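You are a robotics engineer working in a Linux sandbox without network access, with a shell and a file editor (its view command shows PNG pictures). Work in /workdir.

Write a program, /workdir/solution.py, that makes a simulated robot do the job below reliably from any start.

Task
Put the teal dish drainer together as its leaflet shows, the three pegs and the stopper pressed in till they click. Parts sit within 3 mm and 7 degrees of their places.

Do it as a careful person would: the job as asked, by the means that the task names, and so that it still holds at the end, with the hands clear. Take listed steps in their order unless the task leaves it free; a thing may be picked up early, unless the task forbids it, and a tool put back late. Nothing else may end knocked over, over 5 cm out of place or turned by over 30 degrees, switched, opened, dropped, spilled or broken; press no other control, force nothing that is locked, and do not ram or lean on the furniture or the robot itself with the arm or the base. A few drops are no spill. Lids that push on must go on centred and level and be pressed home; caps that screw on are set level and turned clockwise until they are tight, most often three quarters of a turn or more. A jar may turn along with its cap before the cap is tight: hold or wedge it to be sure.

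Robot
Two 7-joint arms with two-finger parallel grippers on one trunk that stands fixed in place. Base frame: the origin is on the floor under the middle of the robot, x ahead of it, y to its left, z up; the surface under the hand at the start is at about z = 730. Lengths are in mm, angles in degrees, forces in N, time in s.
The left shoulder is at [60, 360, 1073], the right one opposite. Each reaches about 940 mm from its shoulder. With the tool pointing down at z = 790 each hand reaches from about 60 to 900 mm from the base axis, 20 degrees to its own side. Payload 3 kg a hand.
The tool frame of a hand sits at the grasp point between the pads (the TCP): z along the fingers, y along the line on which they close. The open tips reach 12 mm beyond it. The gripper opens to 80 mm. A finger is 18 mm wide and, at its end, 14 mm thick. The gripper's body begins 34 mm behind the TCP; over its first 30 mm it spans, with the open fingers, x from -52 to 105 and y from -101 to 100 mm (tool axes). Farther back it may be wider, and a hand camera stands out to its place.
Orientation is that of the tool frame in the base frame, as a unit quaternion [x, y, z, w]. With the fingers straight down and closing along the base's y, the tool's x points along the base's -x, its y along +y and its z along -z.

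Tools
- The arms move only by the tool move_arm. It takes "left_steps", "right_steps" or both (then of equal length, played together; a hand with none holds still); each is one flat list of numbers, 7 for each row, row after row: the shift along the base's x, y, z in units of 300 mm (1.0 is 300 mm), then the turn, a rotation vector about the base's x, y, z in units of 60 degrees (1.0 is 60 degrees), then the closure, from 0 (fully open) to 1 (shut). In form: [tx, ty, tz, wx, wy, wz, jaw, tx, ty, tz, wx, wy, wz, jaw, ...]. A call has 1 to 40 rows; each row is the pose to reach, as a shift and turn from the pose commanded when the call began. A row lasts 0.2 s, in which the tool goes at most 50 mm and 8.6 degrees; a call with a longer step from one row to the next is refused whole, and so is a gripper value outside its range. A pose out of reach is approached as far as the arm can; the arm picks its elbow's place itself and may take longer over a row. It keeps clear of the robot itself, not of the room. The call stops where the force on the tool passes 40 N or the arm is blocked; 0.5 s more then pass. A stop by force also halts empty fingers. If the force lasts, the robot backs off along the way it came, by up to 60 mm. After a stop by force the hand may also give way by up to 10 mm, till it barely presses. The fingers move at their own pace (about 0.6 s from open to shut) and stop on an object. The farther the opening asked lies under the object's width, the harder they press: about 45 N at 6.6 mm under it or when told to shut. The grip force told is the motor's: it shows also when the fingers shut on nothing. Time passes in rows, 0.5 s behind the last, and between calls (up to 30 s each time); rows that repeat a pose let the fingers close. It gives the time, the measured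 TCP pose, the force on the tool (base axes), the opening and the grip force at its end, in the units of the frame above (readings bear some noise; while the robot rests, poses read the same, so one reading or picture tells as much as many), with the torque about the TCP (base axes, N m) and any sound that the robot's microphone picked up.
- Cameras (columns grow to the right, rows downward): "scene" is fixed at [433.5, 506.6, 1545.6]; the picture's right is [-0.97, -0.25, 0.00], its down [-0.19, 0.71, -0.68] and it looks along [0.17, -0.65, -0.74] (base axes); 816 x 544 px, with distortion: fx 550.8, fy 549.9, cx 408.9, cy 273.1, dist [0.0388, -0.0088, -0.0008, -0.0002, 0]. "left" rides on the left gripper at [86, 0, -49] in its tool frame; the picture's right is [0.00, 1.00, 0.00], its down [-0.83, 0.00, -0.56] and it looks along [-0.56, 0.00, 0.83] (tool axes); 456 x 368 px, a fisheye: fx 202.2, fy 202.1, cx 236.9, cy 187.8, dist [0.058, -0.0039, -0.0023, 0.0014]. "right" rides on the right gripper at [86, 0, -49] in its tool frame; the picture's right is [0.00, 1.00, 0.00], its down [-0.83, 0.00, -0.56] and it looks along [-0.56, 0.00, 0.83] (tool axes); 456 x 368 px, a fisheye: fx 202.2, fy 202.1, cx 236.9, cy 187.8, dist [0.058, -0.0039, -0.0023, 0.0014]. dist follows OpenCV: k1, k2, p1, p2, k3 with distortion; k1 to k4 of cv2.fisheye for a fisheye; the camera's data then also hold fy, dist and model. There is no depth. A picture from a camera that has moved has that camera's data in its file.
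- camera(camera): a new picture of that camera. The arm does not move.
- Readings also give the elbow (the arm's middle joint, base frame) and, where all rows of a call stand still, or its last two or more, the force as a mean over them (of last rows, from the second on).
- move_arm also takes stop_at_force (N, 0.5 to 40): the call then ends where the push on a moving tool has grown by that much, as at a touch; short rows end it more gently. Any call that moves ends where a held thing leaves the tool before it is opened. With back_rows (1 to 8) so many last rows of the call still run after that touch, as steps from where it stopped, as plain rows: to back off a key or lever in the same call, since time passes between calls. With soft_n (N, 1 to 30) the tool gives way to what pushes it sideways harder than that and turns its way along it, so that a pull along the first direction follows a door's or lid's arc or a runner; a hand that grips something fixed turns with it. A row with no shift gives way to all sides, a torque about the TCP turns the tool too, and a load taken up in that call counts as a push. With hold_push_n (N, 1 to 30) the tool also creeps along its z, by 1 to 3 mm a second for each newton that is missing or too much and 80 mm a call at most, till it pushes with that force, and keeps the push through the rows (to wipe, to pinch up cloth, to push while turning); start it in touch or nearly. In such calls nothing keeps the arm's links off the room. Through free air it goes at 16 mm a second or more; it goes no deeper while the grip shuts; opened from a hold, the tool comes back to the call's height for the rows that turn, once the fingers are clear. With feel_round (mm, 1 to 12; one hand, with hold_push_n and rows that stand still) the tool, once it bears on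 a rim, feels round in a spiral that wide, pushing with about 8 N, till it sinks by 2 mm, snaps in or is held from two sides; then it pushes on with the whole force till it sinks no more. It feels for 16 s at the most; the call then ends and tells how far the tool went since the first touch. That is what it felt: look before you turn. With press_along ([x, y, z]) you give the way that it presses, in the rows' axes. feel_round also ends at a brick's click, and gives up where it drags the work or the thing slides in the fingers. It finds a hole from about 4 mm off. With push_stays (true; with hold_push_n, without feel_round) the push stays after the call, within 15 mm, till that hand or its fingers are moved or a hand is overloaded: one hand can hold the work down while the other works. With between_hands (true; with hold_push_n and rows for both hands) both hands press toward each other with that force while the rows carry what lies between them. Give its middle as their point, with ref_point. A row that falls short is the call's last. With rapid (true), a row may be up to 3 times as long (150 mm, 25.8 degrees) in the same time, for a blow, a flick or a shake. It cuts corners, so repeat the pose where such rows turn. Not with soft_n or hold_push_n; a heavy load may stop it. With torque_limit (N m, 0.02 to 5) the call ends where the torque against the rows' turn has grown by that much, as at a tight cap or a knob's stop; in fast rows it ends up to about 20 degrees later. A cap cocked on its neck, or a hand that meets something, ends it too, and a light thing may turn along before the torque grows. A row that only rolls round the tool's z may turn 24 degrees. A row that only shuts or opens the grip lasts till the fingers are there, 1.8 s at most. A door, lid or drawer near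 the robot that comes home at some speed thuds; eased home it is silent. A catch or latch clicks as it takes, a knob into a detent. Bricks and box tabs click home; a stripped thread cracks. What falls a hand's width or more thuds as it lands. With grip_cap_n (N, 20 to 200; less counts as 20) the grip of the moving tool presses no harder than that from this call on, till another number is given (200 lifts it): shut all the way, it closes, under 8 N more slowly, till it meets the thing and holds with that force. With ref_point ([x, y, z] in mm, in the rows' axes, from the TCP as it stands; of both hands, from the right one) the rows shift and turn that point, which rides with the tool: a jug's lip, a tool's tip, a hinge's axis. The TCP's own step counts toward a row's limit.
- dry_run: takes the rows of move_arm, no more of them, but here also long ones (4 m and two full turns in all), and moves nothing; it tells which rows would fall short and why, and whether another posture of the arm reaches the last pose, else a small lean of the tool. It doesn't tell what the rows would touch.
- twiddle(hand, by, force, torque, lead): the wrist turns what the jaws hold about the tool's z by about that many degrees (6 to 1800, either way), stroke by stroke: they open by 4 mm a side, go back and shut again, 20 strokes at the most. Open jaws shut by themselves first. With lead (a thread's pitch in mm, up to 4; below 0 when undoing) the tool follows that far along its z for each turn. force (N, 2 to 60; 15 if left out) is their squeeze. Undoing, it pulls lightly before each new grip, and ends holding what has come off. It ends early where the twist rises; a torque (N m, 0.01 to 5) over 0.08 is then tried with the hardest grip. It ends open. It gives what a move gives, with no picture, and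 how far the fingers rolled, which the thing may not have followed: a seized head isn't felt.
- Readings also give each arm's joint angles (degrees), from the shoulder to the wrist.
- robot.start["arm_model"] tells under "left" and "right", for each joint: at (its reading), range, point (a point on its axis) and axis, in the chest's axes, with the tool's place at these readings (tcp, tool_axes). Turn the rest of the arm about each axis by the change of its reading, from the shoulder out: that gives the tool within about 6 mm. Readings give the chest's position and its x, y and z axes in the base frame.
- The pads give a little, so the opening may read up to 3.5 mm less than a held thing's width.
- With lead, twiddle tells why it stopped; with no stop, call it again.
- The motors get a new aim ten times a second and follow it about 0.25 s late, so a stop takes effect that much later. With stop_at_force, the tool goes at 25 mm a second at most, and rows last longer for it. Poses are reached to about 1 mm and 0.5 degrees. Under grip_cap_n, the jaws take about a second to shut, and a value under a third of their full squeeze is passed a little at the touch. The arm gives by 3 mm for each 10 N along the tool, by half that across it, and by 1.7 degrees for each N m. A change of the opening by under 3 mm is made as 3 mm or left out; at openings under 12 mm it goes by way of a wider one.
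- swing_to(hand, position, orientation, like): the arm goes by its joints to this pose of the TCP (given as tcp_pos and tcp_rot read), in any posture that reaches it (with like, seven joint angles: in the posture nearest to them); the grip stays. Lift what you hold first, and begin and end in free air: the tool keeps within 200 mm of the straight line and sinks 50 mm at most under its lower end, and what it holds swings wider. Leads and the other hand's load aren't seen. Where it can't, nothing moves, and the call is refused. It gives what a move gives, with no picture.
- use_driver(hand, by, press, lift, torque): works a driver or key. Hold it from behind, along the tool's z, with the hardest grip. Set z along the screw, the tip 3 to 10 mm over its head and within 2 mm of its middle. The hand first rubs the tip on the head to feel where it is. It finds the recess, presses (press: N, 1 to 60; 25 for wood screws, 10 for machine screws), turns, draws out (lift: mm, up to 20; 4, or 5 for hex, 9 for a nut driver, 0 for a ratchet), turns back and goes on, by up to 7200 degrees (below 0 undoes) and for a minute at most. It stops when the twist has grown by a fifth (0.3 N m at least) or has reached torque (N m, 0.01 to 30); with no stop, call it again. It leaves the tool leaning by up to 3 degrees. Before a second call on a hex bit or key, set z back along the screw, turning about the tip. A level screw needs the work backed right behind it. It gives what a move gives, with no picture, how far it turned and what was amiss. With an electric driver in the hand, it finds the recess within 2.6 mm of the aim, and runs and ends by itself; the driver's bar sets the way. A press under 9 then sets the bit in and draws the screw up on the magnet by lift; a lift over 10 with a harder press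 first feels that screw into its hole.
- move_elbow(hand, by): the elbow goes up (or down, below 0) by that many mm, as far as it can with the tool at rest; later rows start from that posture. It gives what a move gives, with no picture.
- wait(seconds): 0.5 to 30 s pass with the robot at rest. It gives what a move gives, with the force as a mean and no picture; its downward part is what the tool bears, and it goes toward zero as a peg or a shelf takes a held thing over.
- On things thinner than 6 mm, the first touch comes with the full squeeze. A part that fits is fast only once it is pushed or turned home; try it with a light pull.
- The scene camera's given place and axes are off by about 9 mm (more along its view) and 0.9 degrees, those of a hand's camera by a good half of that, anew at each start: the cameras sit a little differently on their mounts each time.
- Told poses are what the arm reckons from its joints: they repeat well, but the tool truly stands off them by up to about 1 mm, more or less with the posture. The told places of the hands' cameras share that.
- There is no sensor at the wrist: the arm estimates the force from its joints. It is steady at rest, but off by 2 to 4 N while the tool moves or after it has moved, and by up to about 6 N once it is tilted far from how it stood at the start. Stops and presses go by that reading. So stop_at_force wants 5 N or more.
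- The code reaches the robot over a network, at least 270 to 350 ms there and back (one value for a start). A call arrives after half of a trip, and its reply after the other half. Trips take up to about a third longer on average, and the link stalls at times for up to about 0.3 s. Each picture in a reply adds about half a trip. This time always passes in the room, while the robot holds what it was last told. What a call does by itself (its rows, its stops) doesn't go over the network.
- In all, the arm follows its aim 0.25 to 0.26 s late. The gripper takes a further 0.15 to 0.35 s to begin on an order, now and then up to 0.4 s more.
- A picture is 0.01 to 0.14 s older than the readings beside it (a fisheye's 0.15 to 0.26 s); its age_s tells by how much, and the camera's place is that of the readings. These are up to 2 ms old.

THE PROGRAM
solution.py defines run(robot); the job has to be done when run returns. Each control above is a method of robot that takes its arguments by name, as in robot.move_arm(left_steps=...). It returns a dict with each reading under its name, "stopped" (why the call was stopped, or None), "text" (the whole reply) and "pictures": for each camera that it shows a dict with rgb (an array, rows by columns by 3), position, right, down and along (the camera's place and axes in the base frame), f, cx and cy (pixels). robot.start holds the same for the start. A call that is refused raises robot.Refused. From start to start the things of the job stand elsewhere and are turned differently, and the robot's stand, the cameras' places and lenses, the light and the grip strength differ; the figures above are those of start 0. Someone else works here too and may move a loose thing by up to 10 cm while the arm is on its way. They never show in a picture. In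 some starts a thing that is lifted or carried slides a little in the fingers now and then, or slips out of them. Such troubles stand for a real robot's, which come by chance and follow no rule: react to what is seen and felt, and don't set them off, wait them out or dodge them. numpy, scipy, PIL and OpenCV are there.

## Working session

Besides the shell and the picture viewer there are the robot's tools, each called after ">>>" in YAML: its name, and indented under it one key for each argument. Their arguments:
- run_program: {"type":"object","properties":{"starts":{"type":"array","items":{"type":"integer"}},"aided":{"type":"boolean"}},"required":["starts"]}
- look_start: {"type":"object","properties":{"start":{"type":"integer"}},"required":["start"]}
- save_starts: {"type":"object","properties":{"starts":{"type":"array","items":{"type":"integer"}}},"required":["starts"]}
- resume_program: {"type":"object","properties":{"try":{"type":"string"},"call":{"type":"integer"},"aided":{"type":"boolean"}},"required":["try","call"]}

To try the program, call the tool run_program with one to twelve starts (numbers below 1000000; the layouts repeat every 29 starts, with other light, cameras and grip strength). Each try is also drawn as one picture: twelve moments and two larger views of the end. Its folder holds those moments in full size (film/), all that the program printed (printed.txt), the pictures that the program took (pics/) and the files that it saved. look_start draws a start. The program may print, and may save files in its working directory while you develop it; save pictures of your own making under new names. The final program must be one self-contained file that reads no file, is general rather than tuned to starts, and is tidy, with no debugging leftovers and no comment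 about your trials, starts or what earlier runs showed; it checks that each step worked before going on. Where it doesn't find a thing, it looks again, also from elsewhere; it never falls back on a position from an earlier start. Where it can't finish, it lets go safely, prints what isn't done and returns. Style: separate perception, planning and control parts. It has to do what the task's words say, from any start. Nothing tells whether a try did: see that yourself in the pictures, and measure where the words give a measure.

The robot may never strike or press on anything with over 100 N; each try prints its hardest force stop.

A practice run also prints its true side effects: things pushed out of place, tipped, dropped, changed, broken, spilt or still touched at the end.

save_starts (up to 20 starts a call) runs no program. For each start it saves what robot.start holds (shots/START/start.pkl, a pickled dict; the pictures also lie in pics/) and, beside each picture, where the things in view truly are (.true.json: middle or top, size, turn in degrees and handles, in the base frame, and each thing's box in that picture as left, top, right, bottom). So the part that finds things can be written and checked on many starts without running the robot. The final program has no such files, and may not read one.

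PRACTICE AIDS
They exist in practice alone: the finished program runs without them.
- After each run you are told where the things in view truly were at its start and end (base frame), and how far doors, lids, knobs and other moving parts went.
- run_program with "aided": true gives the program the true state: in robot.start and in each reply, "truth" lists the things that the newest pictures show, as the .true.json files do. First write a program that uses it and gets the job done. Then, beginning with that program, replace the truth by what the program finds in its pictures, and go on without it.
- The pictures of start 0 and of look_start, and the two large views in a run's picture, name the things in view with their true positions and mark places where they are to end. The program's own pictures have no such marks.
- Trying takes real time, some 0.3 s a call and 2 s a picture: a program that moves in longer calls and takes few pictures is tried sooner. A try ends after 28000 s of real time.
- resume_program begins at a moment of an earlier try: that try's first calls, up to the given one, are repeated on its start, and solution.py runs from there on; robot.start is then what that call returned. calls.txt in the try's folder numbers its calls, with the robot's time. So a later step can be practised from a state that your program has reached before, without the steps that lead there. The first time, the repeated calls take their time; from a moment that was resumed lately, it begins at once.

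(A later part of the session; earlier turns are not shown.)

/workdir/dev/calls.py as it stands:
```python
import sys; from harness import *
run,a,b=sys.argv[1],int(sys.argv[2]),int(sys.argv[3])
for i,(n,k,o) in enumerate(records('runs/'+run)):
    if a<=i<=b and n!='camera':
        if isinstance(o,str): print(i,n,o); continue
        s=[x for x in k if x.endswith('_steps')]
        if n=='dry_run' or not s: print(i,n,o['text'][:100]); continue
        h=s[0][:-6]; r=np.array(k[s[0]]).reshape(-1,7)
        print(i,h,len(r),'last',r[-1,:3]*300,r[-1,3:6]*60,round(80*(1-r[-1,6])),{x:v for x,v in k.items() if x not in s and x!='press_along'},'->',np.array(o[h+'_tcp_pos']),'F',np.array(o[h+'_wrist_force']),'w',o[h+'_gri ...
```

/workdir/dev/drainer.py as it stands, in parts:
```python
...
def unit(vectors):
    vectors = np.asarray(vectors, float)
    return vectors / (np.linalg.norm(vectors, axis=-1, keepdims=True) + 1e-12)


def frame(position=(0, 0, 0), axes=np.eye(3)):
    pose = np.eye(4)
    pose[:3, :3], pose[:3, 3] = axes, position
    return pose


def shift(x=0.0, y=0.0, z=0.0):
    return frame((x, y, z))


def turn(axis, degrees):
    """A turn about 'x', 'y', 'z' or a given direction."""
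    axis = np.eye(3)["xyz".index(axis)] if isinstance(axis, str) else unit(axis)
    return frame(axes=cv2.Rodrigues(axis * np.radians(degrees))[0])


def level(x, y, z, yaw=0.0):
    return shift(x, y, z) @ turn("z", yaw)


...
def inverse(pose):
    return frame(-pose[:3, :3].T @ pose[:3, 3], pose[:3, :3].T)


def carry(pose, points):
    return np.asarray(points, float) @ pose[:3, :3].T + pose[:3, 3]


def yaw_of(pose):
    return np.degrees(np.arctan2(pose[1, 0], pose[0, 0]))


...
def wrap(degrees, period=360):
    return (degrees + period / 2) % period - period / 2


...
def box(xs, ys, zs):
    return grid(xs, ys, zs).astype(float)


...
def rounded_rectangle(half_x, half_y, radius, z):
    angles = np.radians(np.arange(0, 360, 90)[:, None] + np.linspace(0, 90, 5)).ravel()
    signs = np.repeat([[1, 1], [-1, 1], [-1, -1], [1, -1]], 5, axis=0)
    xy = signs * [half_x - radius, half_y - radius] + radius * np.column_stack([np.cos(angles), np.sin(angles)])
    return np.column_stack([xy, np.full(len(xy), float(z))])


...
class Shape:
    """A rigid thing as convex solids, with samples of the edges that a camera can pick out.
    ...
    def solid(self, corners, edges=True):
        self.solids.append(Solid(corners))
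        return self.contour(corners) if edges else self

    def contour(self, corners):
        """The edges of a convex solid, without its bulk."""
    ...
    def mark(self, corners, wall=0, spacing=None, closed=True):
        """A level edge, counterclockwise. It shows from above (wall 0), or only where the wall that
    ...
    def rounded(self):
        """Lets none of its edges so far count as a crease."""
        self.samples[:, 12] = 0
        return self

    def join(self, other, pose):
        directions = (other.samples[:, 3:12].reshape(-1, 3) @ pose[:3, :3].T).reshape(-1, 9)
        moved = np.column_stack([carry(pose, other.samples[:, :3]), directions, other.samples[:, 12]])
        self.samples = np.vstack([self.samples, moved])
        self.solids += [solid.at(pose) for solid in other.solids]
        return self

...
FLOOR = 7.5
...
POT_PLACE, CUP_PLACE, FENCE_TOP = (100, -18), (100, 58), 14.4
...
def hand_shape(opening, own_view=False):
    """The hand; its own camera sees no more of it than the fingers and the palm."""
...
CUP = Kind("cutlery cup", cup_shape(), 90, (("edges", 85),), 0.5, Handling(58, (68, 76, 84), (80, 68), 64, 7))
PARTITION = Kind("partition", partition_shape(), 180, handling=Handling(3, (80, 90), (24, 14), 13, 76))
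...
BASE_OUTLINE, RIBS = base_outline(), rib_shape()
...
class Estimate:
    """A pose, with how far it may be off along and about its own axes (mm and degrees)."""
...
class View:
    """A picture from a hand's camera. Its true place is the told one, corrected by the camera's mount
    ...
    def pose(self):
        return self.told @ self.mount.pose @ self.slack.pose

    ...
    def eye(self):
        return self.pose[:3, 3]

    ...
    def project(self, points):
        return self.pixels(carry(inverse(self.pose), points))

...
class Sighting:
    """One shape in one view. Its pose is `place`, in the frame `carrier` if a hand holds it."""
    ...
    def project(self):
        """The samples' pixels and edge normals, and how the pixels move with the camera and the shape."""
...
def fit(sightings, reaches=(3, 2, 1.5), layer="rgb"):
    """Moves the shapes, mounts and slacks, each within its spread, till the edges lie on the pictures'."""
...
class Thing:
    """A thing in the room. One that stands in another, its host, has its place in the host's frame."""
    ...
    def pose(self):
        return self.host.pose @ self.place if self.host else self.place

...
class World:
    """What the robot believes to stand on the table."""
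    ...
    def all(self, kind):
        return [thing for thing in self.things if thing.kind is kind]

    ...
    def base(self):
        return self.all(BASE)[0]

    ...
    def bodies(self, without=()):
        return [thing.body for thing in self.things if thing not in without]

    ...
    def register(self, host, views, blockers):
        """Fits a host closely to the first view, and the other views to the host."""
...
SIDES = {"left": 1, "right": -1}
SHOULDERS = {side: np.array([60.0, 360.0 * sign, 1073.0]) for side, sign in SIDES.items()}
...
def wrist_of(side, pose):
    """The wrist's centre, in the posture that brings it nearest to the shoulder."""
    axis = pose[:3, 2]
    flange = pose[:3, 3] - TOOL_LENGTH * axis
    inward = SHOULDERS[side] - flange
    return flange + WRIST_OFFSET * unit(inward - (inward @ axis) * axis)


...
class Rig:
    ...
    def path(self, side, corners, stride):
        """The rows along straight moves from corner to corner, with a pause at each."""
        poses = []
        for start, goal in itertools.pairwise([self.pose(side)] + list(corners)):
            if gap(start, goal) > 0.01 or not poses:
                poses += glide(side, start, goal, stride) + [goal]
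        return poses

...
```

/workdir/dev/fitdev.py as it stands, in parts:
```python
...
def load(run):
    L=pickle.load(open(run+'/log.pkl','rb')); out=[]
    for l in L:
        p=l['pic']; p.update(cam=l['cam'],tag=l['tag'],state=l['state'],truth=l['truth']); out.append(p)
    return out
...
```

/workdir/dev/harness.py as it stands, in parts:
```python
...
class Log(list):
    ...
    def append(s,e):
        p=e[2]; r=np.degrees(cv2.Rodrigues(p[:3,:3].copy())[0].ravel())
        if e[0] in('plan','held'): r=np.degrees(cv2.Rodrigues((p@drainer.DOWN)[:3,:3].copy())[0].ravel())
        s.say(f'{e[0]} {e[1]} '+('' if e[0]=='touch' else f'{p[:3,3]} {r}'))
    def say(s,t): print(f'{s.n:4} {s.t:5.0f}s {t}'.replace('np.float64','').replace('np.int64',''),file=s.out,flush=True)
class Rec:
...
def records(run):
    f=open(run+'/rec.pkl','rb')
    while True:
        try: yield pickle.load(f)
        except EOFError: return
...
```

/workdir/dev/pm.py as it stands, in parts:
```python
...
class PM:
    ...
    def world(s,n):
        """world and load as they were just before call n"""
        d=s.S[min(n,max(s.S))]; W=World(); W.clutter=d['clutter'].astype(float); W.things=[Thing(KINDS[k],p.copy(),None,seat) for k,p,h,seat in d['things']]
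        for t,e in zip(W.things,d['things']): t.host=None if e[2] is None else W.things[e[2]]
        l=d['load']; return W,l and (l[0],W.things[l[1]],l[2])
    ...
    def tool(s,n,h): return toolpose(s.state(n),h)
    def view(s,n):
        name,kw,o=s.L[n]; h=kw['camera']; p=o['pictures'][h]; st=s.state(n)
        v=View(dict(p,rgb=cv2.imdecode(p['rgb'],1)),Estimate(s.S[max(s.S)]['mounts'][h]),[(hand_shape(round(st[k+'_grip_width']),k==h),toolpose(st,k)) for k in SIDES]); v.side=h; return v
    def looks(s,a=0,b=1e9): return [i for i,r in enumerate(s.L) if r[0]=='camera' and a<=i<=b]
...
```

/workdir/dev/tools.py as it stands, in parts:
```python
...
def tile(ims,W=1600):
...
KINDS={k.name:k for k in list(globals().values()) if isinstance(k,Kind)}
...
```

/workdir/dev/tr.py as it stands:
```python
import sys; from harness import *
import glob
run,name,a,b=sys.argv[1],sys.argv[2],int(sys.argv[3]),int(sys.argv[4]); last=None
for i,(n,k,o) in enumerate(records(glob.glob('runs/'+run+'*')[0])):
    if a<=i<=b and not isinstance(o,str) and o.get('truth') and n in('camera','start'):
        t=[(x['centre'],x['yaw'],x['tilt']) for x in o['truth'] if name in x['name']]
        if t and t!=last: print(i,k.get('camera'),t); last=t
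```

```bash
cd /workdir && ./py dev/calls.py 019_start148 93 100 | cut -c1-230; grep -n "DRAG" runs/019_start1{48,26,30}/dbg.txt | cut -c1-170; ./py dev/calls.py 019_start126 72 76 | cut -c1-230;  ./py dev/calls.py 019_start130 86 90 | cut -c1-230; for s in 127 130 151; do grep -B6 -m1 "no hand" runs/019_start$s/dbg.txt | cut -c1-220; done
```

```text
93 dry_run every row is in reach
94 left 22 last [ 364.5  -96.3 -193.2] [  28.5   15.6 -119.3] 0 {} -> [814.9 334.6 856.4] F [ 1.7 -3.8 -1. ] w 0.0  
95 left 7 last [108.6 -29.5 -58.4] [  5.3  -6.2 -36.5] 0 {} -> [923.8 303.4 797.7] F [ 0.8 -2.   1.6] w 0.0  
96 left 2 last [-0.3  1.7  0.3] [-0.1  0.1  0.1] 0 {'stop_at_force': 7.0} -> [922.7 305.5 798.6] F [ 0.2 -1.9  1.2] w 0.0  
98 left 3 last [  0.4  -0.1 -28.6] [0.  0.1 0.2] 0 {} -> [923.6 305.1 770.2] F [ 2.1 -3.2  0.4] w 0.0  
99 left 7 last [ -0.5   0.3 -11.2] [-0.   0.1 -0.4] 0 {'stop_at_force': 5} -> [927.2 304.5 771.5] F [ 1.2 -2.7  0.2] w 0.0  
100 left 22 last [-367.1   96.5  217.7] [-32.8   5.  119.1] 0 {} -> [556.7 401.5 976.4] F [ 0.5 -3.  -1.1] w 0.0  
runs/019_start148/dbg.txt:31:  93   235s plan ('DRAG', 'left', (7.1), 0, array([830., 321.])) [65.3 -0.4 33. ] [-37.3  20.3 118.3]
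runs/019_start148/dbg.txt:41: 142   350s plan ('DRAG', 'left', (7.1), 0, array([830., 321.])) [65.3 -0.4 33. ] [-37.3  20.3 118.2]
runs/019_start148/dbg.txt:51: 190   482s plan ('DRAG', 'left', (7.1), 0, array([830., 321.])) [65.3 -0.4 33. ] [-37.3  20.4 118.2]
runs/019_start126/dbg.txt:22:  71   182s plan ('DRAG', 'right', (3.2), 56.0, array([764.,  86.])) [ 0.  -0.5 33. ] [-27.4 -27.4 -86.9]
runs/019_start126/dbg.txt:33: 120   288s plan ('DRAG', 'right', (3.2), 56.0, array([764.,  86.])) [ 0.  -0.5 33. ] [-27.4 -27.4 -86.9]
runs/019_start126/dbg.txt:45: 156   394s plan ('DRAG', 'left', (4.7), 56.0, array([837., 323.])) [30.  -2.3 32.8] [-22. -22. -88.]
runs/019_start130/dbg.txt:22:  72   180s plan ('DRAG', 'left', (6.0), 0, array([858., 337.])) [65.9 -2.7 32.7] [-24.3  17.8 105.5]
runs/019_start130/dbg.txt:25:  85   216s plan ('DRAG', 'left', (2.7), 56.0, array([816., 378.])) [ 0.  -7.5 31. ] [ -5.5  -5.5 -89.9]
runs/019_start130/dbg.txt:36: 134   323s plan ('DRAG', 'left', (2.7), 56.0, array([816., 378.])) [ 0.  -7.5 31. ] [ -5.5  -5.5 -89.9]
72 right 19 last [ 374.1  455.6 -252.5] [  6.4 -34.7  19.2] 56 {} -> [824.4  26.3 798.1] F [-0.5 -1.1 -0.3] w 55.5  
74 right 3 last [  2.    0.9 -28.1] [-0.2  0.1  0.2] 56 {} -> [826.5  27.2 768.8] F [ 0.  -1.2  0.4] w 55.5  
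75 right 6 last [-0.1 -0.  -9.8] [-0.2  0.1  0.2] 56 {'stop_at_force': 5} -> [826.7  27.2 763. ] F [-0.5 -2.5  3.8] w 55.5  
76 right 19 last [-376.7 -457.2  287. ] [ -6.2  34.6 -19.9] 56 {} -> [ 449.1 -430.5 1046.5] F [ 0.4 -0.8 -0.5] w 55.5  
86 left 15 last [ 412.4  -90.9 -252.4] [ 0.2 -7.2  2.9] 56 {} -> [863.  338.8 798.1] F [ 0.1  1.2 -0.4] w 56.3  
88 left 3 last [  1.    0.5 -28.1] [-0.3  0.2  0.2] 56 {} -> [863.8 339.4 769.5] F [ 0.9  1.2 -0.1] w 56.3  
89 left 8 last [  0.2  -0.1 -12.5] [ 0.2 -0.   0.4] 56 {'stop_at_force': 5} -> [864.5 339.  761.1] F [-1.1  0.1  2.8] w 56.3  
90 left 16 last [-414.5   91.   288.9] [-0.2  7.1 -3.1] 56 {} -> [ 449.8  430.4 1046.5] F [ 1.3 -0.8 -1.2] w 56.3  
  87   208s dheld 0.87 [-1.3  0.5 -0.3] [0.  0.2 0.4]
  91   216s touch ((-0.4), array([ 0.3, -0.2])) 
  92   218s touch ('p', (-0.4)) 
  96   226s track base 0.82 [-0.7  0.4 -0. ] [-0.  0.  0.]
  96   226s placed 0.89 [-0.2  0.  -0.6] [ 0.4  0.1 -0. ]
  99   234s DRY left hand would fall short: row 28, 29, 30, 31, 32, 33, 34, 35, 36, 37, 38, 39, 40 (row 28: joint 7 at its end (1 is at the shoulder); short by 3.0 mm and 47.0 degrees; another posture of the arm reac
  99   234s PRINT Trouble: no hand can get at the rail
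 159   406s dheld 0.79 [-1.   0.6 -0.4] [-0.2 -0.   0. ]
 163   415s touch ((-0.2), array([ 0.6, -0.5])) 
 164   417s touch ('p', (-0.2)) 
 168   424s track base 0.74 [0.3 0.7 0. ] [-0. -0. -0.]
 168   424s placed 0.84 [0.2 0.1 0.3] [ 0.1 -0.2 -0. ]
 172   435s DRY left hand would fall short: row 31, 32, 33, 34, 35, 36, 37, 38, 39, 40 (row 31: the arm is stretched; short by 16.0 mm and 255.0 degrees; another posture of the arm reaches the last pose)
 172   435s PRINT Trouble: no hand can get at the rail
 101   250s touch ('p', (0.1)) 
 105   257s track base 0.75 [ 0.1  0.1 -0. ] [-0.   0.  -0.2]
 105   257s placed 0.92 [-0.2 -0.1 -0.1] [0.2 0.3 0.1]
 108   266s DRY right hand would fall short: row 31 (row 31: the arm is stretched; short by 16.0 mm and 259.0 degrees; another posture of the arm reaches the last pose)
 109   266s DRY right hand would fall short: row 32, 33, 34, 35, 36, 37, 38, 39, 40 (row 32: the arm is stretched; short by 14.0 mm and 258.0 degrees; another posture of the arm reaches the last pose)
 110   266s DRY right hand would fall short: row 31, 32, 33, 34, 35, 36, 37, 38, 39 (row 31: the arm is stretched; short by 15.0 mm and 250.0 degrees; another posture of the arm reaches the last pose)
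 110   266s PRINT Trouble: no hand can get at the rail
```

```bash
cd /workdir && cat > /tmp/t22.py <<'E'
from harness import *
from drainer import *
for i,(n,k,o) in enumerate(records('runs/019_start148')):
    if i in(95,96,98,99,146,147,148) and n=='move_arm':
        P=frame(o['left_tcp_pos'],Rotation.from_quat(o['left_tcp_rot']).as_matrix())
        print(i,o['left_tcp_pos'],o['left_joint angles'],o['time_s'],np.linalg.norm(wrist_of('left',P)-SHOULDERS['left']).round(1),P[:3,2]*100)
        if i==99: print(o['text'][:700])
print([ (j['range']) for j in next(records('runs/019_start148'))[2]['arm_model']['left']['joints']] if 'joints' in next(records('runs/019_start148'))[2]['arm_model']['left'] else next(records('runs/019_start148'))[2]['arm_model']['left'])
E
./py /tmp/t22.py; ./py dev/tr.py 019_start136 "cup" 380 400 | cut -c1-200;  grep -A14 "plan ('partition" runs/019_start136/dbg.txt | head -16 | cut -c1-130; grep -B3 -m1 "plan ('partition" runs/019_start136/dbg.txt | cut -c1-130
```

```text
95 [923.8, 303.4, 797.7] [10.4, 72.9, -10.8, 53.5, -17.3, 24.4, -134.9] 248.1 699.4 [ 53.5  20.9 -81.8]
96 [922.7, 305.5, 798.6] [10.3, 72.4, -10.8, 54.3, -17.4, 24.0, -134.9] 249.3 697.8 [ 53.6  20.7 -81.9]
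98 [923.6, 305.1, 770.2] [9.9, 77.6, -11.0, 48.8, -17.3, 24.5, -133.9] 251.4 705.5 [ 53.4  21.3 -81.8]
99 [927.2, 304.5, 771.5] [9.4, 78.9, -10.3, 46.5, -17.0, 24.6, -134.7] 253.7 707.4 [ 54.5  20.3 -81.3]
time_s: 253.7
left_tcp_pos: [927.2, 304.5, 771.5]
left_tcp_rot: [0.935, 0.179, 0.301, -0.051]
left_wrist_force: [1.2, -2.7, 0.2]
left_torque: [0.15, 0.09, 0.26]
left_grip_width: 0.0
left_finger_force: 26.5
left_joint angles: [9.4, 78.9, -10.3, 46.5, -17.0, 24.6, -134.7]
left_elbow: [384.0, 322.0, 1053.9]
right_tcp_pos: [448.9, -429.7, 1050.6]
right_tcp_rot: [-0.002, 1.0, 0.0, -0.001]
right_wrist_force: [0.6, 0.4, -1.2]
right_torque: [0.05, 0.15, 0.05]
right_grip_width: 80.0
right_finger_force: 0.0
right_joint angles: [-5.3, -25.3, -4.6, 147.7, -2.4, 57.7, -8.4]
right_elbow: [-1.0, -361.1, 1393.8]
left joints allow a turn about the tool's z of: [80.0, -280.0]
the left forearm leant on somethi
147 [923.6, 304.7, 769.8] [0.3, 78.0, 8.0, 46.5, -43.6, 28.8, -125.0] 384.3 705.6 [ 53.3  20.3 -82.2]
148 [927.3, 304.4, 771.4] [0.7, 79.5, 7.5, 44.0, -43.6, 28.7, -124.8] 386.5 707.3 [ 54.9  20.9 -80.9]
{'at': [6.48, -17.34, 6.89, 138.4, 2.38, 58.86, 11.81], 'range': [[-164.0, 164.0], [-99.0, 99.0], [-164.0, 164.0], [6.0, 174.0], [-164.0, 164.0], [-33.0, 179.0], [-209.0, 119.0]], 'point': [[60.0, 360.0, 0.0], [60.0, 360.0, 0.0], [-33.6, 370.6, 301.6], [43.0, 352.0, 326.0], [405.7, 272.5, 197.9], [405.7, 272.5, 197.9], [491.8, 254.5, 90.9]], 'axis': [[0.0, 0.0, -1.0], [0.1129, 0.9936, 0.0], [0.2961, -0.0337, -0.9546], [0.2259, 0.9735, 0.0357], [-0.8376, 0.1753, 0.5174], [0.205, 0.9788, 0.0002], [0.0002, -0.0003, 1.0]], 'slides': [False, False, False, False, False, False, False], 'tcp': [491.7, 254.5, -9.1], 'tool_axes': [[-1.0, 0.0004, 0.0002], [0.0004, 1.0, 0.0003], [-0.0002, 0.0003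, -1.0]]}
385 right [([714.0, -96.0, 779.0], 90.0, 0), ([680.0, -223.0, 786.0], -96.0, 0)]
399 right [([714.0, -96.0, 779.0], 90.0, 0), ([714.0, -96.0, 879.0], -89.0, 0)]
 388   845s plan ('partition', 'right', (2.6)) [ 0.  0. 80.] [0. 0. 0.]
 390   850s track slotted block 0.67 [ 0.1 -0.3  0. ] [-0.   0.  -0.9]
 400   868s track base 0.76 [-0.2 -0.  -0. ] [-0.  0.  0.]
 400   868s dheld 0.72 [-0.2  0.3 -0.3] [0.1 0.1 0.2]
 400   868s dheld 0.73 [ 0.6  0.2 -1.3] [ 0.  -0.5  0.3]
 403   873s touch ((75.2), array([-0.2, -0.3])) 
 406   875s track base 0.77 [-0.7 -0.4  0. ] [-0.   0.   0.2]
 406   875s dheld 0.71 [-0.  -0.2 -0.3] [0.  0.  0.3]
 406   875s dheld 0.71 [ 0.5 -0.3 -0.9] [-0.  -0.4  0.4]
 409   880s touch ((75.3), array([ 0.4, -0.6])) 
 412   882s track base 0.77 [-0.7 -0.5  0. ] [-0.   0.   0.1]
 412   882s dheld 0.7 [-0.4  0.  -0.5] [0.1 0.1 0.4]
 412   882s dheld 0.71 [ 0.5 -0.  -1.6] [ 0.  -0.9  0.4]
 415   887s touch ((76.8), array([0.6, 0.3])) 
 418   889s track base 0.77 [-0.4 -0.3  0. ] [-0.   0.   0.2]
--
 381   830s touch ('p', (-0.3)) 
 385   837s track base 0.69 [ 0.6 -0.1  0. ] [-0.  0. -0.]
 385   837s placed 0.75 [-0.4 -1.   0.9] [0.2 0.1 0.2]
 388   845s plan ('partition', 'right', (2.6)) [ 0.  0. 80.] [0. 0. 0.]
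```

```bash
cd /workdir && ./py dev/pm.py 019_start136 "cutlery cup" 4 386 400-403 && python3 -c "
import cv2; im=cv2.imread('v/pm.png'); print(im.shape)"
```

```text
Traceback (most recent call last):
  File "/workdir/dev/pm.py", line 41, in <module>
    cv2.imwrite('/workdir/v/pm.png',tile([P.overlay(n,sc,what) for n in ns],1400))
                                          ~~~~~~~~~^^^^^^^^^^^
  File "/workdir/dev/pm.py", line 26, in overlay
    v=s.view(n); m=n+1
  File "/workdir/dev/pm.py", line 22, in view
    name,kw,o=s.L[n]; h=kw['camera']; p=o['pictures'][h]; st=s.state(n)
                        ~~^^^^^^^^^^
KeyError: 'camera'
```

```bash
cd /workdir && ./py dev/pm.py 019_start136 "cutlery cup" 4 385 399-400 && python3 -c "
import cv2; im=cv2.imread('v/pm.png'); print(im.shape)"; cat > /tmp/t23.py <<'E'
from harness import *
import collections
for d in sorted(glob.glob('runs/01[679]_*')):
    for i,(n,k,o) in enumerate(records(d)):
        if not isinstance(o,str) and n!='start':
            for l in o['text'].split('\n'):
                if not l.startswith(('left_','right_','time_s','chest','every row','stopped in','left joints allow','right joints allow','heard')) and n in('move_arm','swing_to'): print(d[5:],i,l[:170])
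E
./py /tmp/t23.py | awk '{k=$0; sub(/^[^ ]* [^ ]* /,"",k); gsub(/[0-9.-]+/,"N",k); c[k]++; if(c[k]<=4) print}' | head -40
```

```text
(465, 1400, 3)
016_start117 95 stops so far: 1, the hardest at 43 N
016_start117 96 stops so far: 1, the hardest at 43 N
016_start117 97 stops so far: 1, the hardest at 43 N
016_start117 98 stops so far: 1, the hardest at 43 N
019_start148 98 the left forearm leant on something, up to 5 N
019_start148 99 the left forearm leant on something, up to 30 N
019_start148 100 the left forearm leant on something, up to 30 N
019_start148 148 the left forearm leant on something, up to 32 N
019_start148 148 hardest press of base, trunk or arm so far: 32 N
019_start148 149 hardest press of base, trunk or arm so far: 32 N
019_start148 150 hardest press of base, trunk or arm so far: 32 N
019_start148 151 hardest press of base, trunk or arm so far: 32 N
```

View /workdir/v/pm.png

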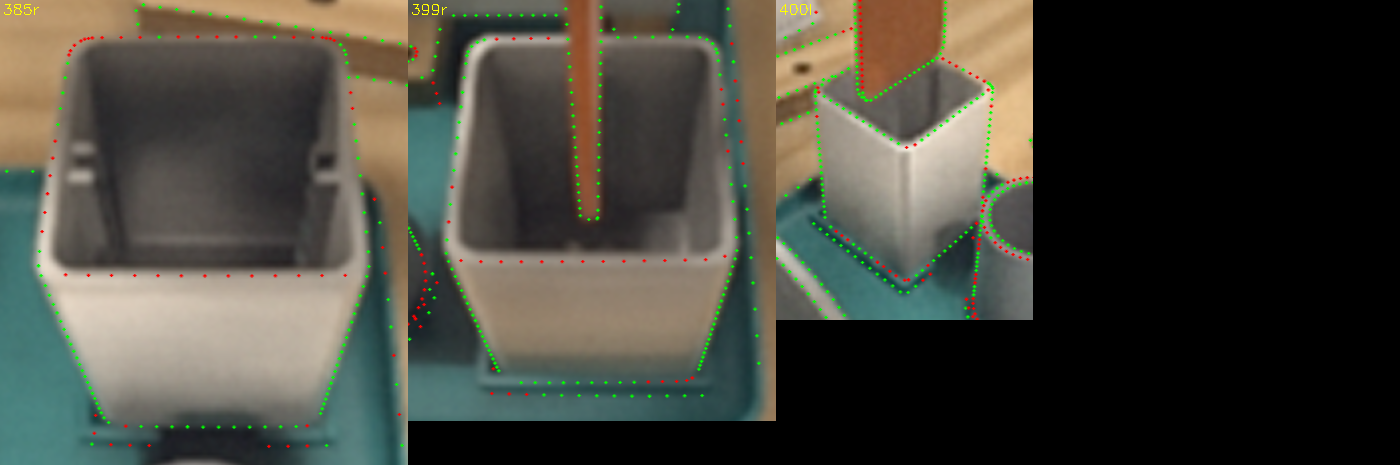

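```bash
cd /workdir && cat > /tmp/t24.py <<'E'
from pm import *
P=PM('019_start148'); M=P.L[0][2]['arm_model']['left']
def fk(q):
    T=np.eye(4); out=[]
    for a,q0,p,ax in zip(q,M['at'],M['point'],M['axis']):
        out.append((carry(T,p)+[0,0,1073],T[:3,:3]@ax)); T=T@frame(p)@turn(ax,a-q0)@inverse(frame(p))
    return out,carry(T,M['tcp'])+[0,0,1073]
W,_=P.world(99); pts=np.vstack([carry(t.pose,t.kind.shape.skin) for t in W.things if t.pose[2,3] and t.kind.name!='leaflet'])
for n in (96,98,99,147,148):
    o=P.L[n][2]; J,tcp=fk(o['left_joint angles']); w,a6=J[5]; a5=J[4][1]; T=P.tool(n,'left')
    x6=unit(T[:3,3]-207*T[:3,2]-w); lobe=np.cross(x6,T[:3,2])
    print(n,'wrist',w,wrist_of('left',T),'a6',a6,'lobe',lobe,'a5',a5)
    d=pts-w; L=np.column_stack([d@np.cross(lobe,a5),d@lobe,d@a5]); 
    for s in(-1,1):
        m=(L[:,1]*s>-10)&(L[:,1]*s<130)&(L[:,2]>-50)&(L[:,2]<260); r=np.hypot(L[m,0],np.minimum(L[m,2],0)); k=r.argmin(); print('   side',s,L[m][k],r[k].round())
E
./py /tmp/t24.py; python3 - <<'E'
import cv2
im=cv2.imread('/workdir/runs/019_start148/film.png'); print(im.shape)
E
ls runs/019_start148/film
```

```text
96 wrist [742.1 302.  932.4] [739.  290.9 927.5] a6 [0.3 0.9 0.4] lobe [0.3 0.9 0.4] a5 [-0.8 -0.   0.6]
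   side -1 [ -73.8 -121.2  -28.9] 79.0
(1000, 1280, 3)
00_0s.png
01_25s.png
02_56s.png
03_78s.png
04_124s.png
05_158s.png
06_200s.png
07_254s.png
08_319s.png
09_394s.png
10_506s.png
11_610s.pngTraceback (most recent call last):
  File "/tmp/t24.py", line 15, in <module>
    m=(L[:,1]*s>-10)&(L[:,1]*s<130)&(L[:,2]>-50)&(L[:,2]<260); r=np.hypot(L[m,0],np.minimum(L[m,2],0)); k=r.argmin(); print('   side',s,L[m][k],r[k].round())
                                                                                                          ~~~~~~~~^^
ValueError: attempt to get argmin of an empty sequence
```

```bash
cd /workdir && sed -i 's/; r=np.hypot(L\[m,0\]/\n        if not m.any(): continue\n        r=np.hypot(L[m,0]/' /tmp/t24.py && ./py /tmp/t24.py; python3 - <<'E'
import cv2
im=cv2.imread('/workdir/runs/019_start148/film/07_254s.png'); print(im.shape); cv2.imwrite('/workdir/v/a.png',im)
E
```

```text
96 wrist [742.1 302.  932.4] [739.  290.9 927.5] a6 [0.3 0.9 0.4] lobe [0.3 0.9 0.4] a5 [-0.8 -0.   0.6]
   side -1 [ -73.8 -121.2  -28.9] 79.0
98 wrist [743.3 302.1 904.5] [740.5 291.  900. ] a6 [0.3 0.9 0.4] lobe [0.3 0.9 0.4] a5 [-0.8 -0.   0.6]
   side -1 [ -31.3 -108.3  -37.9] 49.0
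99 wrist [745.5 301.6 902.5] [742.4 292.2 899.1] a6 [0.3 0.9 0.4] lobe [0.3 0.9 0.4] a5 [-0.8  0.   0.6]
   side -1 [ -34.7 -107.1  -34.4] 49.0
147 wrist [748.6 314.  911.4] [740.6 291.8 899.9] a6 [0.4 0.8 0.5] lobe [0.4 0.8 0.5] a5 [-0.8  0.1  0.6]
   side -1 [ -38.5 -129.2  -17.2] 42.0
148 wrist [750.5 313.7 908.8] [741.9 291.7 898.1] a6 [0.4 0.8 0.5] lobe [0.4 0.8 0.5] a5 [-0.8  0.1  0.5]
   side -1 [ -35.7 -129.3  -12. ] 38.0
(400, 640, 3)
```

View /workdir/v/a.png

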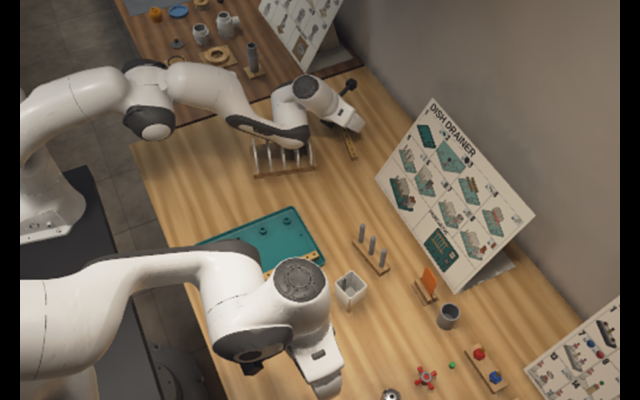

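```bash
cd /workdir && cat > /tmp/t25.py <<'E'
from pm import *
import re
for run in sys.argv[1:]:
    P=PM(run); print(run)
    L=open(P.run+'/dbg.txt').read().split('\n'); ns=[(int(l.split()[0]),re.findall(r'-?\d+\.\d*',l[10:])[0]) for l in L if 'touch ((' in l]
    for n,h in ns:
        W,l=P.world(n)
        if not l or l[1].kind is not PARTITION or gap(P.tool(n,l[0]),W.all(CUP)[0].pose)>200 or np.hypot(*(P.tool(n,l[0])-W.all(CUP)[0].pose)[:2,3])>20: continue
        cup=W.all(CUP)[0]; rel=inverse(cup.pose)@P.tool(n,l[0])@inverse(l[2]); c=inverse(shift(*CUP_PLACE,FLOOR))@cup.place
        k=P.looks(0,n)[-2]; T={t['name']:t for t in P.L[k][2]['truth']}
        tr=[(T[a]['centre'][:2],T[a]['yaw']) for a in('cutlery cup','cup partition') if a in T]
        print(n,h,'cup',c[:2,3],round(wrap(yaw_of(c),90),1),'world',cup.pose[:2,3].round(1),round(yaw_of(cup.pose),1),'rel',rel[:2,3].round(1),round(wrap(yaw_of(rel),180),1),tr)
E
./py /tmp/t25.py 019_start136 019_start141 019_start137 019_start128 | sed 's/\.0\b//g' | cut -c1-170
```

```text
019_start136
403 75.2 cup [ 0.3 -0. ] 1.1 world [713.9 -96.9] 91.4 rel [-0.3  0.1] -0 [([714, -96], 90), ([714, -96], -89)]
409 75.3 cup [ 0.2 -0. ] 1.9 world [713.8 -96.6] 92.2 rel [-0.6 -0.2] 0 [([714, -96], 90), ([714, -97], -89)]
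415 76.8 cup [ 0.1 -0.3] 2.8 world [713.4 -96.3] 93.1 rel [ 1.3 -0.6] -0.1 [([714, -96], 90), ([713, -97], -88)]
421 75.1 cup [ 0.  -0.5] 3.7 world [713.4 -96.3] 94 rel [-0.9 -0.3] 0 [([714, -96], 90), ([713, -95], -87)]
427 76.6 cup [ 0.5 -0.2] 4 world [713.2 -96.4] 94.4 rel [ 0.4 -0. ] 0.1 [([714, -96], 91), ([713, -97], -86)]
433 76.4 cup [ 0.5 -0.1] 4.3 world [713.6 -96.5] 94.7 rel [-0.1 -1.3] -0.1 [([714, -96], 91), ([713, -96], -85)]
439 76.7 cup [ 0.4 -0.1] 3.3 world [713.7 -96.5] 93.8 rel [ 1.6 -0.1] -0.2 [([714, -96], 90), ([714, -96], -85)]
445 76.9 cup [-0.2 -0.2] 4.3 world [713.3 -95.9] 94.6 rel [-1.2 -1.6] 0.1 [([714, -95], 90), ([713, -94], -86)]
451 74.7 cup [-0.2  0.2] 3 world [713.7 -95.8] 93.4 rel [-1.  1.] 0 [([714, -95], 91), ([715, -96], -85)]
457 76.4 cup [ 0.1 -0.3] 4.2 world [713.6 -96.2] 94.6 rel [ 1.8 -2. ] 0.2 [([714, -96], 91), ([713, -96], -87)]
531 75.2 cup [-0.3 -0.3] 3.9 world [713.4 -96. ] 94.3 rel [-0.5  0.2] -0 [([714, -95], 91), ([713, -96], -85)]
537 76.7 cup [-0.4 -0.2] 4.3 world [713.4 -95.7] 94.6 rel [ 0.4 -0.8] 0.1 [([714, -95], 91), ([713, -96], -85)]
543 76.8 cup [-0.5 -0.5] 4.4 world [713.4 -95.6] 94.7 rel [0.6 0.6] -0.1 [([714, -95], 91), ([713, -95], -85)]
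549 76.8 cup [-0.8 -0.4] 4.2 world [713.4 -95.6] 94.6 rel [-1.  -1.1] -0.1 [([714, -95], 90), ([712, -94], -85)]
555 76.7 cup [-0.6 -0.6] 3.8 world [713.5 -95.5] 94.3 rel [0.3 0.7] 0.2 [([714, -95], 91), ([714, -96], -85)]
561 76.9 cup [-0.7 -0.5] 3.4 world [713.6 -95.4] 93.8 rel [-0.8 -1.9] -0.3 [([714, -95], 90), ([712, -95], -85)]
567 76.8 cup [-0.7  0.2] 2.5 world [713.9 -95.3] 92.9 rel [1.6 0.7] -0.2 [([714, -95], 90), ([715, -96], -86)]
574 1 cup [-1.2  0.1] 0.2 world [714.3 -95.3] 90.6 rel [-1.3 -0.9] -0.3 [([714, -94], 90), ([712, -93], -87)]
019_start141
433 76.6 cup [ 0.  -0.6] 0.4 world [475.7 -15.7] -7.9 rel [-0.2  0.7] -0.5 [([475, -15], -8), ([476, -17], 171)]
439 76.5 cup [ 0.5 -0.7] -0.4 world [475.4 -15.7] -8.6 rel [1.  0.6] -0.2 [([475, -15], -8), ([475, -15], 172)]
445 76.9 cup [ 0.8 -1.1] -0 world [475.1 -15.5] -8.1 rel [2.6 1.2] -0.2 [([475, -15], -8), ([475, -15], 171)]
451 76.3 cup [ 0.5 -1.3] -0.4 world [475.3 -15.5] -8.5 rel [-1.1  0.7] -0.3 [([475, -15], -8), ([476, -15], 172)]
457 76.4 cup [ 1.9 -0.1] -0.3 world [474.2 -15.2] -8.7 rel [0.2 1.8] -0.2 [([473, -15], -8), ([473, -15], 171)]
463 75.2 cup [ 2.5 -0.4] -0.2 world [473.5 -15.7] -8.5 rel [ 0.6 -0.4] -0.2 [([473, -15], -8), ([474, -14], 171)]
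469 76.3 cup [ 2.6 -0.6] -0.1 world [473.4 -15.4] -8.4 rel [1.3 1.5] 0 [([473, -15], -8), ([472, -16], 171)]
475 76.5 cup [ 2.1 -0.2] -0.4 world [473.7 -15.6] -8.7 rel [-0.2 -1. ] 0 [([473, -15], -8), ([474, -14], 172)]
481 76.8 cup [ 2.1 -1. ] -1 world [473.6 -15.7] -9.1 rel [0.  1.1] -0.2 [([473, -15], -8), ([471, -16], 171)]
487 77.4 cup [ 1.7 -1.2] -0.7 world [473.7 -15.3] -8.8 rel [ 1.7 -1.4] -0.3 [([473, -15], -8), ([471, -14], 171)]
561 0.7 cup [ 0.7 -1.2] 0.3 world [473.7 -15.2] -8 rel [-0.1  1. ] 0.1 [([473, -15], -8), ([476, -15], 171)]
019_start137
406 76.5 cup [ 0.6 -0.2] -0.7 world [684.3  71.5] 0.3 rel [ 0.7 -0.1] 0.5 [([684, 73], -179), ([684, 72], 0)]
413 0.6 cup [1.2 0.3] 0.4 world [685.2  72. ] 1.3 rel [0.4 0.4] 0 [([685, 73], -179), ([685, 72], 1)]
019_start128
572 1.1 cup [-0.1 -0.3] 1.3 world [514.1 -20.8] 177 rel [-0.4 -0.3] 0.5 [([513, -22], -4), ([514, -21], -5)]
```

```bash
cd /workdir && cat > /tmp/t26.py <<'E'
from pm import *
ims=[]
for run,n in (('019_start136',423),('019_start136',424),('019_start141',435),('019_start141',436)):
    P=PM(run); v=P.view(n); W,l=P.world(n+2); cup=W.all(CUP)[0]
    q=v.project(carry(cup.pose,CUP.shape.corners)); a=(q.min(0)-6).astype(int); b=(q.max(0)+6).astype(int)
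    im=v.picture['rgb'][a[1]:b[1],a[0]:b[0],::-1].astype(float); im=(255*(im/np.percentile(im,99.8)).clip(0,1)**.6).astype(np.uint8)
    s=520/im.shape[0]; ims.append(cv2.resize(im,None,fx=s,fy=s,interpolation=cv2.INTER_CUBIC)[::-1,::-1])
cv2.imwrite('v/a.png',tile(ims,1600))
E
./py /tmp/t26.py
```

```text
(no output)
```

View /workdir/v/a.png

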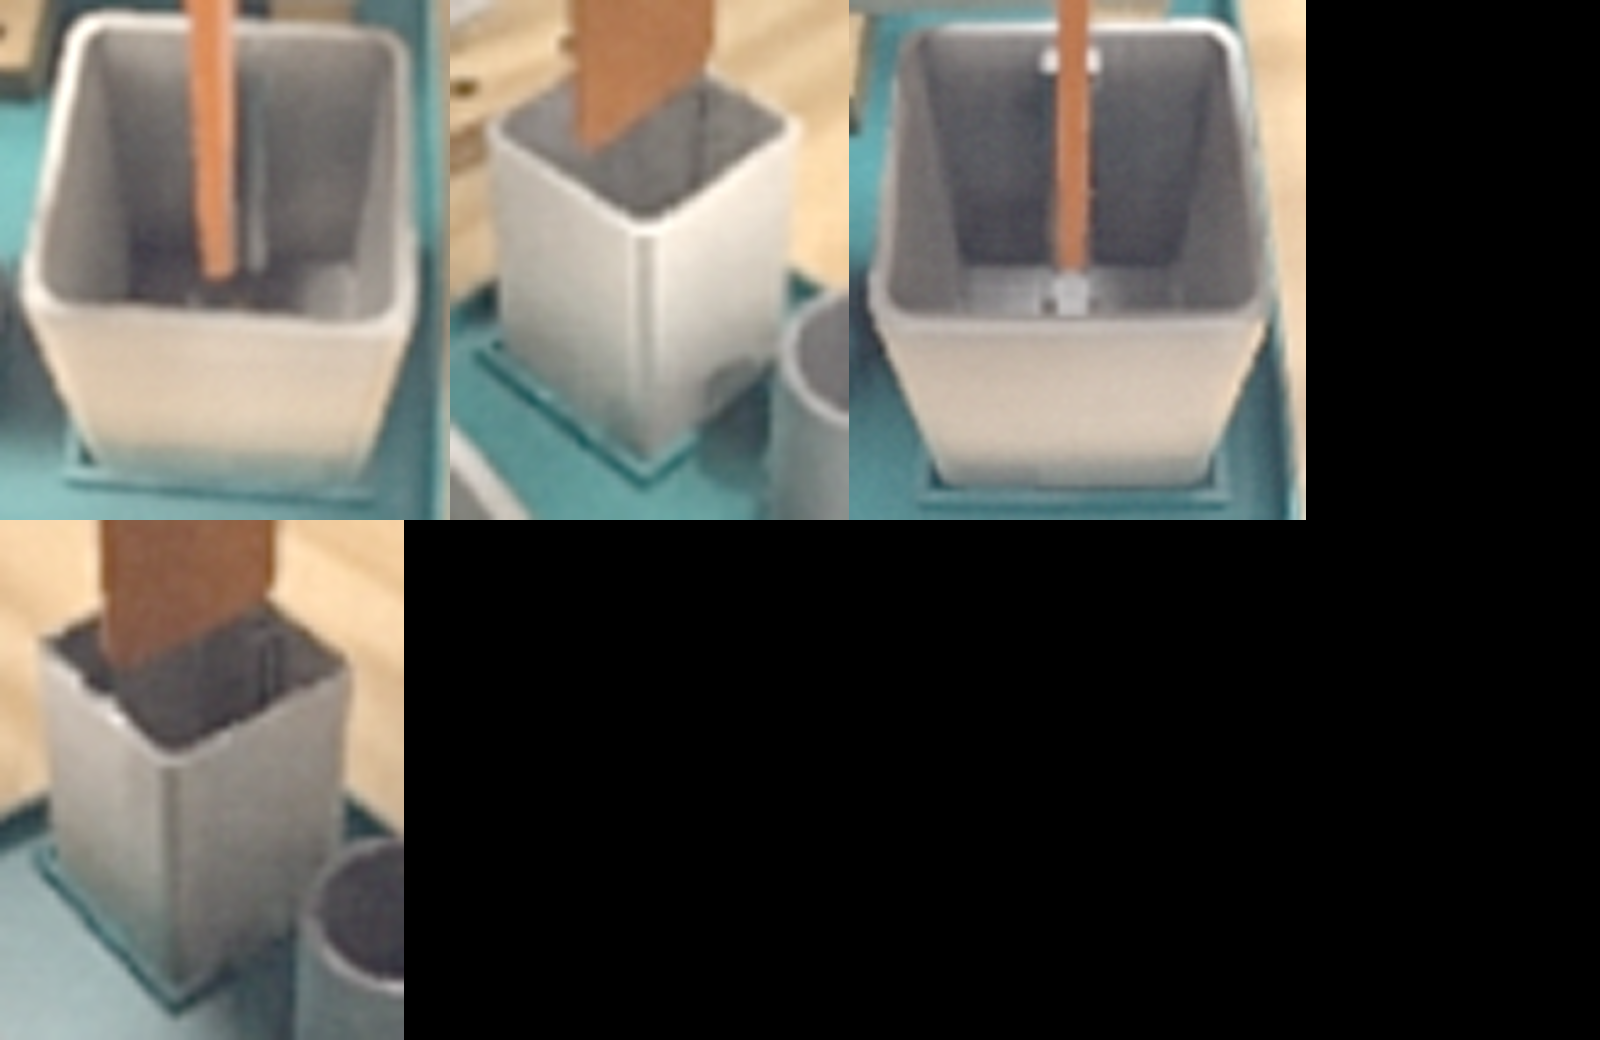

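```bash
cd /workdir && cat > /tmp/t27.py <<'E'
from pm import *
import re,pickle
S=[]
for d in sorted(glob.glob('runs/01[79]_*')):
    P=PM(d[5:]); L=open(P.run+'/dbg.txt').read().split('\n'); ns=[(int(l.split()[0]),float(re.findall(r'-?\d+\.\d*',l[10:])[0])) for l in L if 'touch ((' in l and "'p'" not in l]
    got=[]
    for n,h in ns:
        W,l=P.world(n)
        if not l or l[1].kind is not PARTITION or np.hypot(*(P.tool(n,l[0])-W.all(CUP)[0].pose)[:2,3])>20: continue
        ks=P.looks(0,n)[-2:]; T={t['name']:t for t in P.L[ks[0]][2]['truth']}
        if ks[1]!=ks[0]+1: ks=ks[1:]
        got.append(dict(run=d[5:],n=n,h=h,views=[P.view(k) for k in ks],things=[(t.kind.name,t.place,W.things.index(t.host) if t.host else None) for t in W.things],
            held=P.tool(ks[0],l[0])@inverse(l[2]),at=P.tool(n,l[0])@inverse(l[2]),T=T))
    S+=got if len(got)<6 else got[:2]+got[3:-1:4]+got[-1:]
for s in S:
    for v in s['views']: v.hands=[(None,p,len(sh.solids),) for sh,p in v.hands]; del v.rgb
pickle.dump(S,open('/tmp/cupset.pkl','wb')); print(len(S))
E
./py /tmp/t27.py; cat > /tmp/t28.py <<'E'
from tools import *
import drainer
S=pickle.load(open('/tmp/cupset.pkl','rb'))
def prep(s):
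    W=World(); W.things=[Thing(KINDS[n],p) for n,p,h in s['things']]
    for t,(n,p,h) in zip(W.things,s['things']): t.host=None if h is None else W.things[h]
    V=[]
    for k,v in enumerate(s['views']):
        own=v.side; V.append(View(v.picture,v.mount,[(hand_shape(2 if (side==own)==(k==0) else 80,side==own),p) for side,(_,p,_) in zip(SIDES,v.hands)]))
    held=[(PARTITION.shape,s['held'])]; W.register(W.base,V,held); return W,V,held
D=[prep(s) for s in S]
def cup(outer=True,inner=(26.3,84.3,2.3),ribs=False):
    profile = [(27.6, 0), (28.9, 1.3)] + [(27.5 + 1.4 * np.cos(a), 83.6 + 1.4 * np.sin(a)) for a in np.radians([0, 30, 60, 90])]
    shape=Shape(4)
    if outer: shape.contour(np.vstack([rounded_rectangle(half, half, half - 24.2, z) for half, z in profile])).rounded()
    for q in range(4): shape.solid(carry(turn("z", 90 * q), box((26.7, 28.3), (-26, 26), (1, 84))), edges=False)
    if inner: shape.mark(rounded_rectangle(inner[0],inner[0],inner[2],inner[1]),spacing=2)
    if ribs: shape.join(RIBS,np.eye(4))
    return shape
def trial(shape,which=slice(None),show=False):
    E=[];B=[]
    for s,(W,V,held) in zip(S,D):
        c=W.all(CUP)[0]; place=Estimate(level(*CUP_PLACE,FLOOR,round(yaw_of(c.place)/90)*90),(1.5,1.5,0),(0,0,2))
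        G=[Sighting(v,shape,place,W.bodies([c])+held,W.base.pose) for v in V[which]]
        if not G: continue
        b=fit(G,(3,2,1.5)); p=W.base.pose@place.pose; rel=inverse(p)@s['at']; t=s['T']['cutlery cup']
        E.append([*(p[:2,3]-t['centre'][:2]),wrap(yaw_of(p)-t['yaw'],90)]); B.append(b)
        if show: print(s['run'],s['n'],s['h'],round(b,2),'rel y',rel[1,3].round(1),'yaw',round(wrap(yaw_of(rel),180),1),'err',np.round(E[-1],1))
    return np.round(np.mean(B),3),np.std(E,0).round(2)
if __name__=='__main__':
    print('old',trial(Shape().join(CUP.shape,np.eye(4)).join(RIBS,np.eye(4))))
    print('outer',trial(cup(inner=None)))
    for i in((26.3,84.3,2.3),(26,84.3,2.3),(26.6,84.3,2.3),(26.3,83.7,2.3),(26.3,84.9,2.3),(26.3,84.3,4)): print(i,'inner',trial(cup(False,i)),'both',trial(cup(True,i)))
    print('own',trial(cup(),slice(0,1)),'obs',trial(cup(),slice(1,2)))
E
./py /tmp/t28.py | sed 's/np.float64//g'
```

```text
28
old ((0.595), array([0.66, 0.7 , 1.88]))
outer ((0.702), array([0.63, 0.54, 0.88]))
(26.3, 84.3, 2.3) inner ((0.685), array([0.4 , 0.52, 0.44])) both ((0.703), array([0.43, 0.52, 0.46]))
(26, 84.3, 2.3) inner ((0.668), array([0.48, 0.47, 0.49])) both ((0.694), array([0.5 , 0.5 , 0.52]))
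(26.6, 84.3, 2.3) inner ((0.648), array([0.36, 0.59, 0.43])) both ((0.68), array([0.4 , 0.56, 0.45]))
(26.3, 83.7, 2.3) inner ((0.621), array([0.43, 0.56, 0.49])) both ((0.67), array([0.44, 0.54, 0.65]))
(26.3, 84.9, 2.3) inner ((0.724), array([0.64, 0.55, 0.42])) both ((0.721), array([0.48, 0.53, 0.4 ]))
(26.3, 84.3, 4) inner ((0.706), array([0.41, 0.51, 0.4 ])) both ((0.714), array([0.43, 0.52, 0.45]))
own ((0.727), array([0.41, 0.52, 0.43])) obs ((0.746), array([1.06, 0.73, 0.48]))
```

```bash
cd /workdir && cat > /tmp/t29.py <<'E'
import sys; sys.path.insert(0,'/tmp')
from t28 import *
for i in((26.2,84.7,3.5),(26.0,84.8,3.5),(26.3,85,3.5),(26.1,85.2,3.5),(26.2,84.8,4.5)): print(i,'inner',trial(cup(False,i)),'both',trial(cup(True,i)))
print(trial(cup(True,(26.2,84.8,3.5)),show=True))
E
./py /tmp/t29.py | sed 's/np.float64//g'
```

```text
(26.2, 84.7, 3.5) inner ((0.737), array([0.46, 0.52, 0.42])) both ((0.727), array([0.47, 0.52, 0.44]))
(26.0, 84.8, 3.5) inner ((0.721), array([0.57, 0.51, 0.54])) both ((0.719), array([0.54, 0.52, 0.48]))
(26.3, 85, 3.5) inner ((0.743), array([0.65, 0.55, 0.38])) both ((0.73), array([0.49, 0.53, 0.39]))
(26.1, 85.2, 3.5) inner ((0.753), array([0.73, 0.56, 0.44])) both ((0.729), array([0.61, 0.54, 0.45]))
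(26.2, 84.8, 4.5) inner ((0.748), array([0.51, 0.51, 0.47])) both ((0.732), array([0.5 , 0.51, 0.42]))
017_start104 441 2.1 0.77 rel y -1.0 yaw -0.3 err [0.2 0.4 0.5]
017_start106 445 1.2 0.68 rel y 0.7 yaw 0.0 err [ 1.  -0.6 -0.3]
017_start116 431 1.4 0.8 rel y 0.3 yaw 0.1 err [-0.3 -0.9  0.3]
017_start118 431 1.1 0.77 rel y -0.7 yaw -0.0 err [0.7 0.3 0. ]
017_start123 419 1.9 0.71 rel y 0.5 yaw -0.1 err [-0.4  0.5  0.1]
019_start126 454 77.0 0.71 rel y -1.9 yaw -1.2 err [-1.  -0.2  0.4]
019_start126 460 76.7 0.71 rel y -1.0 yaw -1.6 err [-0.4 -0.7 -0.1]
019_start126 472 77.0 0.7 rel y -1.9 yaw -1.5 err [-0.4 -0.6  0.1]
019_start126 496 77.1 0.7 rel y -1.9 yaw -3.1 err [-0.5 -0.6  0.3]
019_start126 585 76.7 0.73 rel y -0.8 yaw -2.6 err [-0.9 -0.4 -0.6]
019_start126 609 76.3 0.76 rel y -1.3 yaw -1.6 err [-0.5  0.   0.3]
019_start126 633 75.5 0.72 rel y -0.8 yaw -0.0 err [-0.5 -0.1  0.9]
019_start126 705 0.7 0.67 rel y 0.8 yaw -0.1 err [-0.2 -0.2 -0. ]
019_start128 572 1.1 0.7 rel y -0.2 yaw 1.1 err [0.8 1.2 0.4]
019_start136 403 75.2 0.76 rel y 0.2 yaw 0.7 err [-0.  -0.8  0.7]
019_start136 409 75.3 0.76 rel y 0.0 yaw 1.3 err [ 0.1 -0.8  0.9]
019_start136 421 75.1 0.78 rel y 0.6 yaw 3.8 err [ 0.4 -0.6  0.2]
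019_start136 445 76.9 0.78 rel y -0.8 yaw 3.9 err [ 0.2 -0.8  0.8]
019_start136 537 76.7 0.79 rel y 0.3 yaw 4.1 err [ 0.4 -0.7 -0.4]
019_start136 561 76.9 0.77 rel y -1.2 yaw 2.8 err [ 0.4 -0.5  0.7]
019_start136 574 1.0 0.75 rel y -0.8 yaw 0.5 err [ 0.4 -1.  -0.2]
019_start137 406 76.5 0.67 rel y -0.4 yaw -0.4 err [-0.2 -1.3  0.2]
019_start137 413 0.6 0.66 rel y 0.3 yaw -0.1 err [-0.1 -0.9  0.3]
019_start141 433 76.6 0.75 rel y 0.7 yaw -0.3 err [ 0.2 -0.7 -0.1]
019_start141 439 76.5 0.66 rel y 0.5 yaw -0.5 err [ 0.1 -0.6 -0.2]
019_start141 451 76.3 0.73 rel y 0.7 yaw -0.4 err [ 0.  -0.4 -0.4]
019_start141 475 76.5 0.72 rel y -1.1 yaw -0.3 err [ 0.6 -0.4 -0.4]
019_start141 561 0.7 0.7 rel y 1.2 yaw 0.6 err [ 0.4 -0.3 -0.5]
((0.729), array([0.49, 0.52, 0.43]))
```

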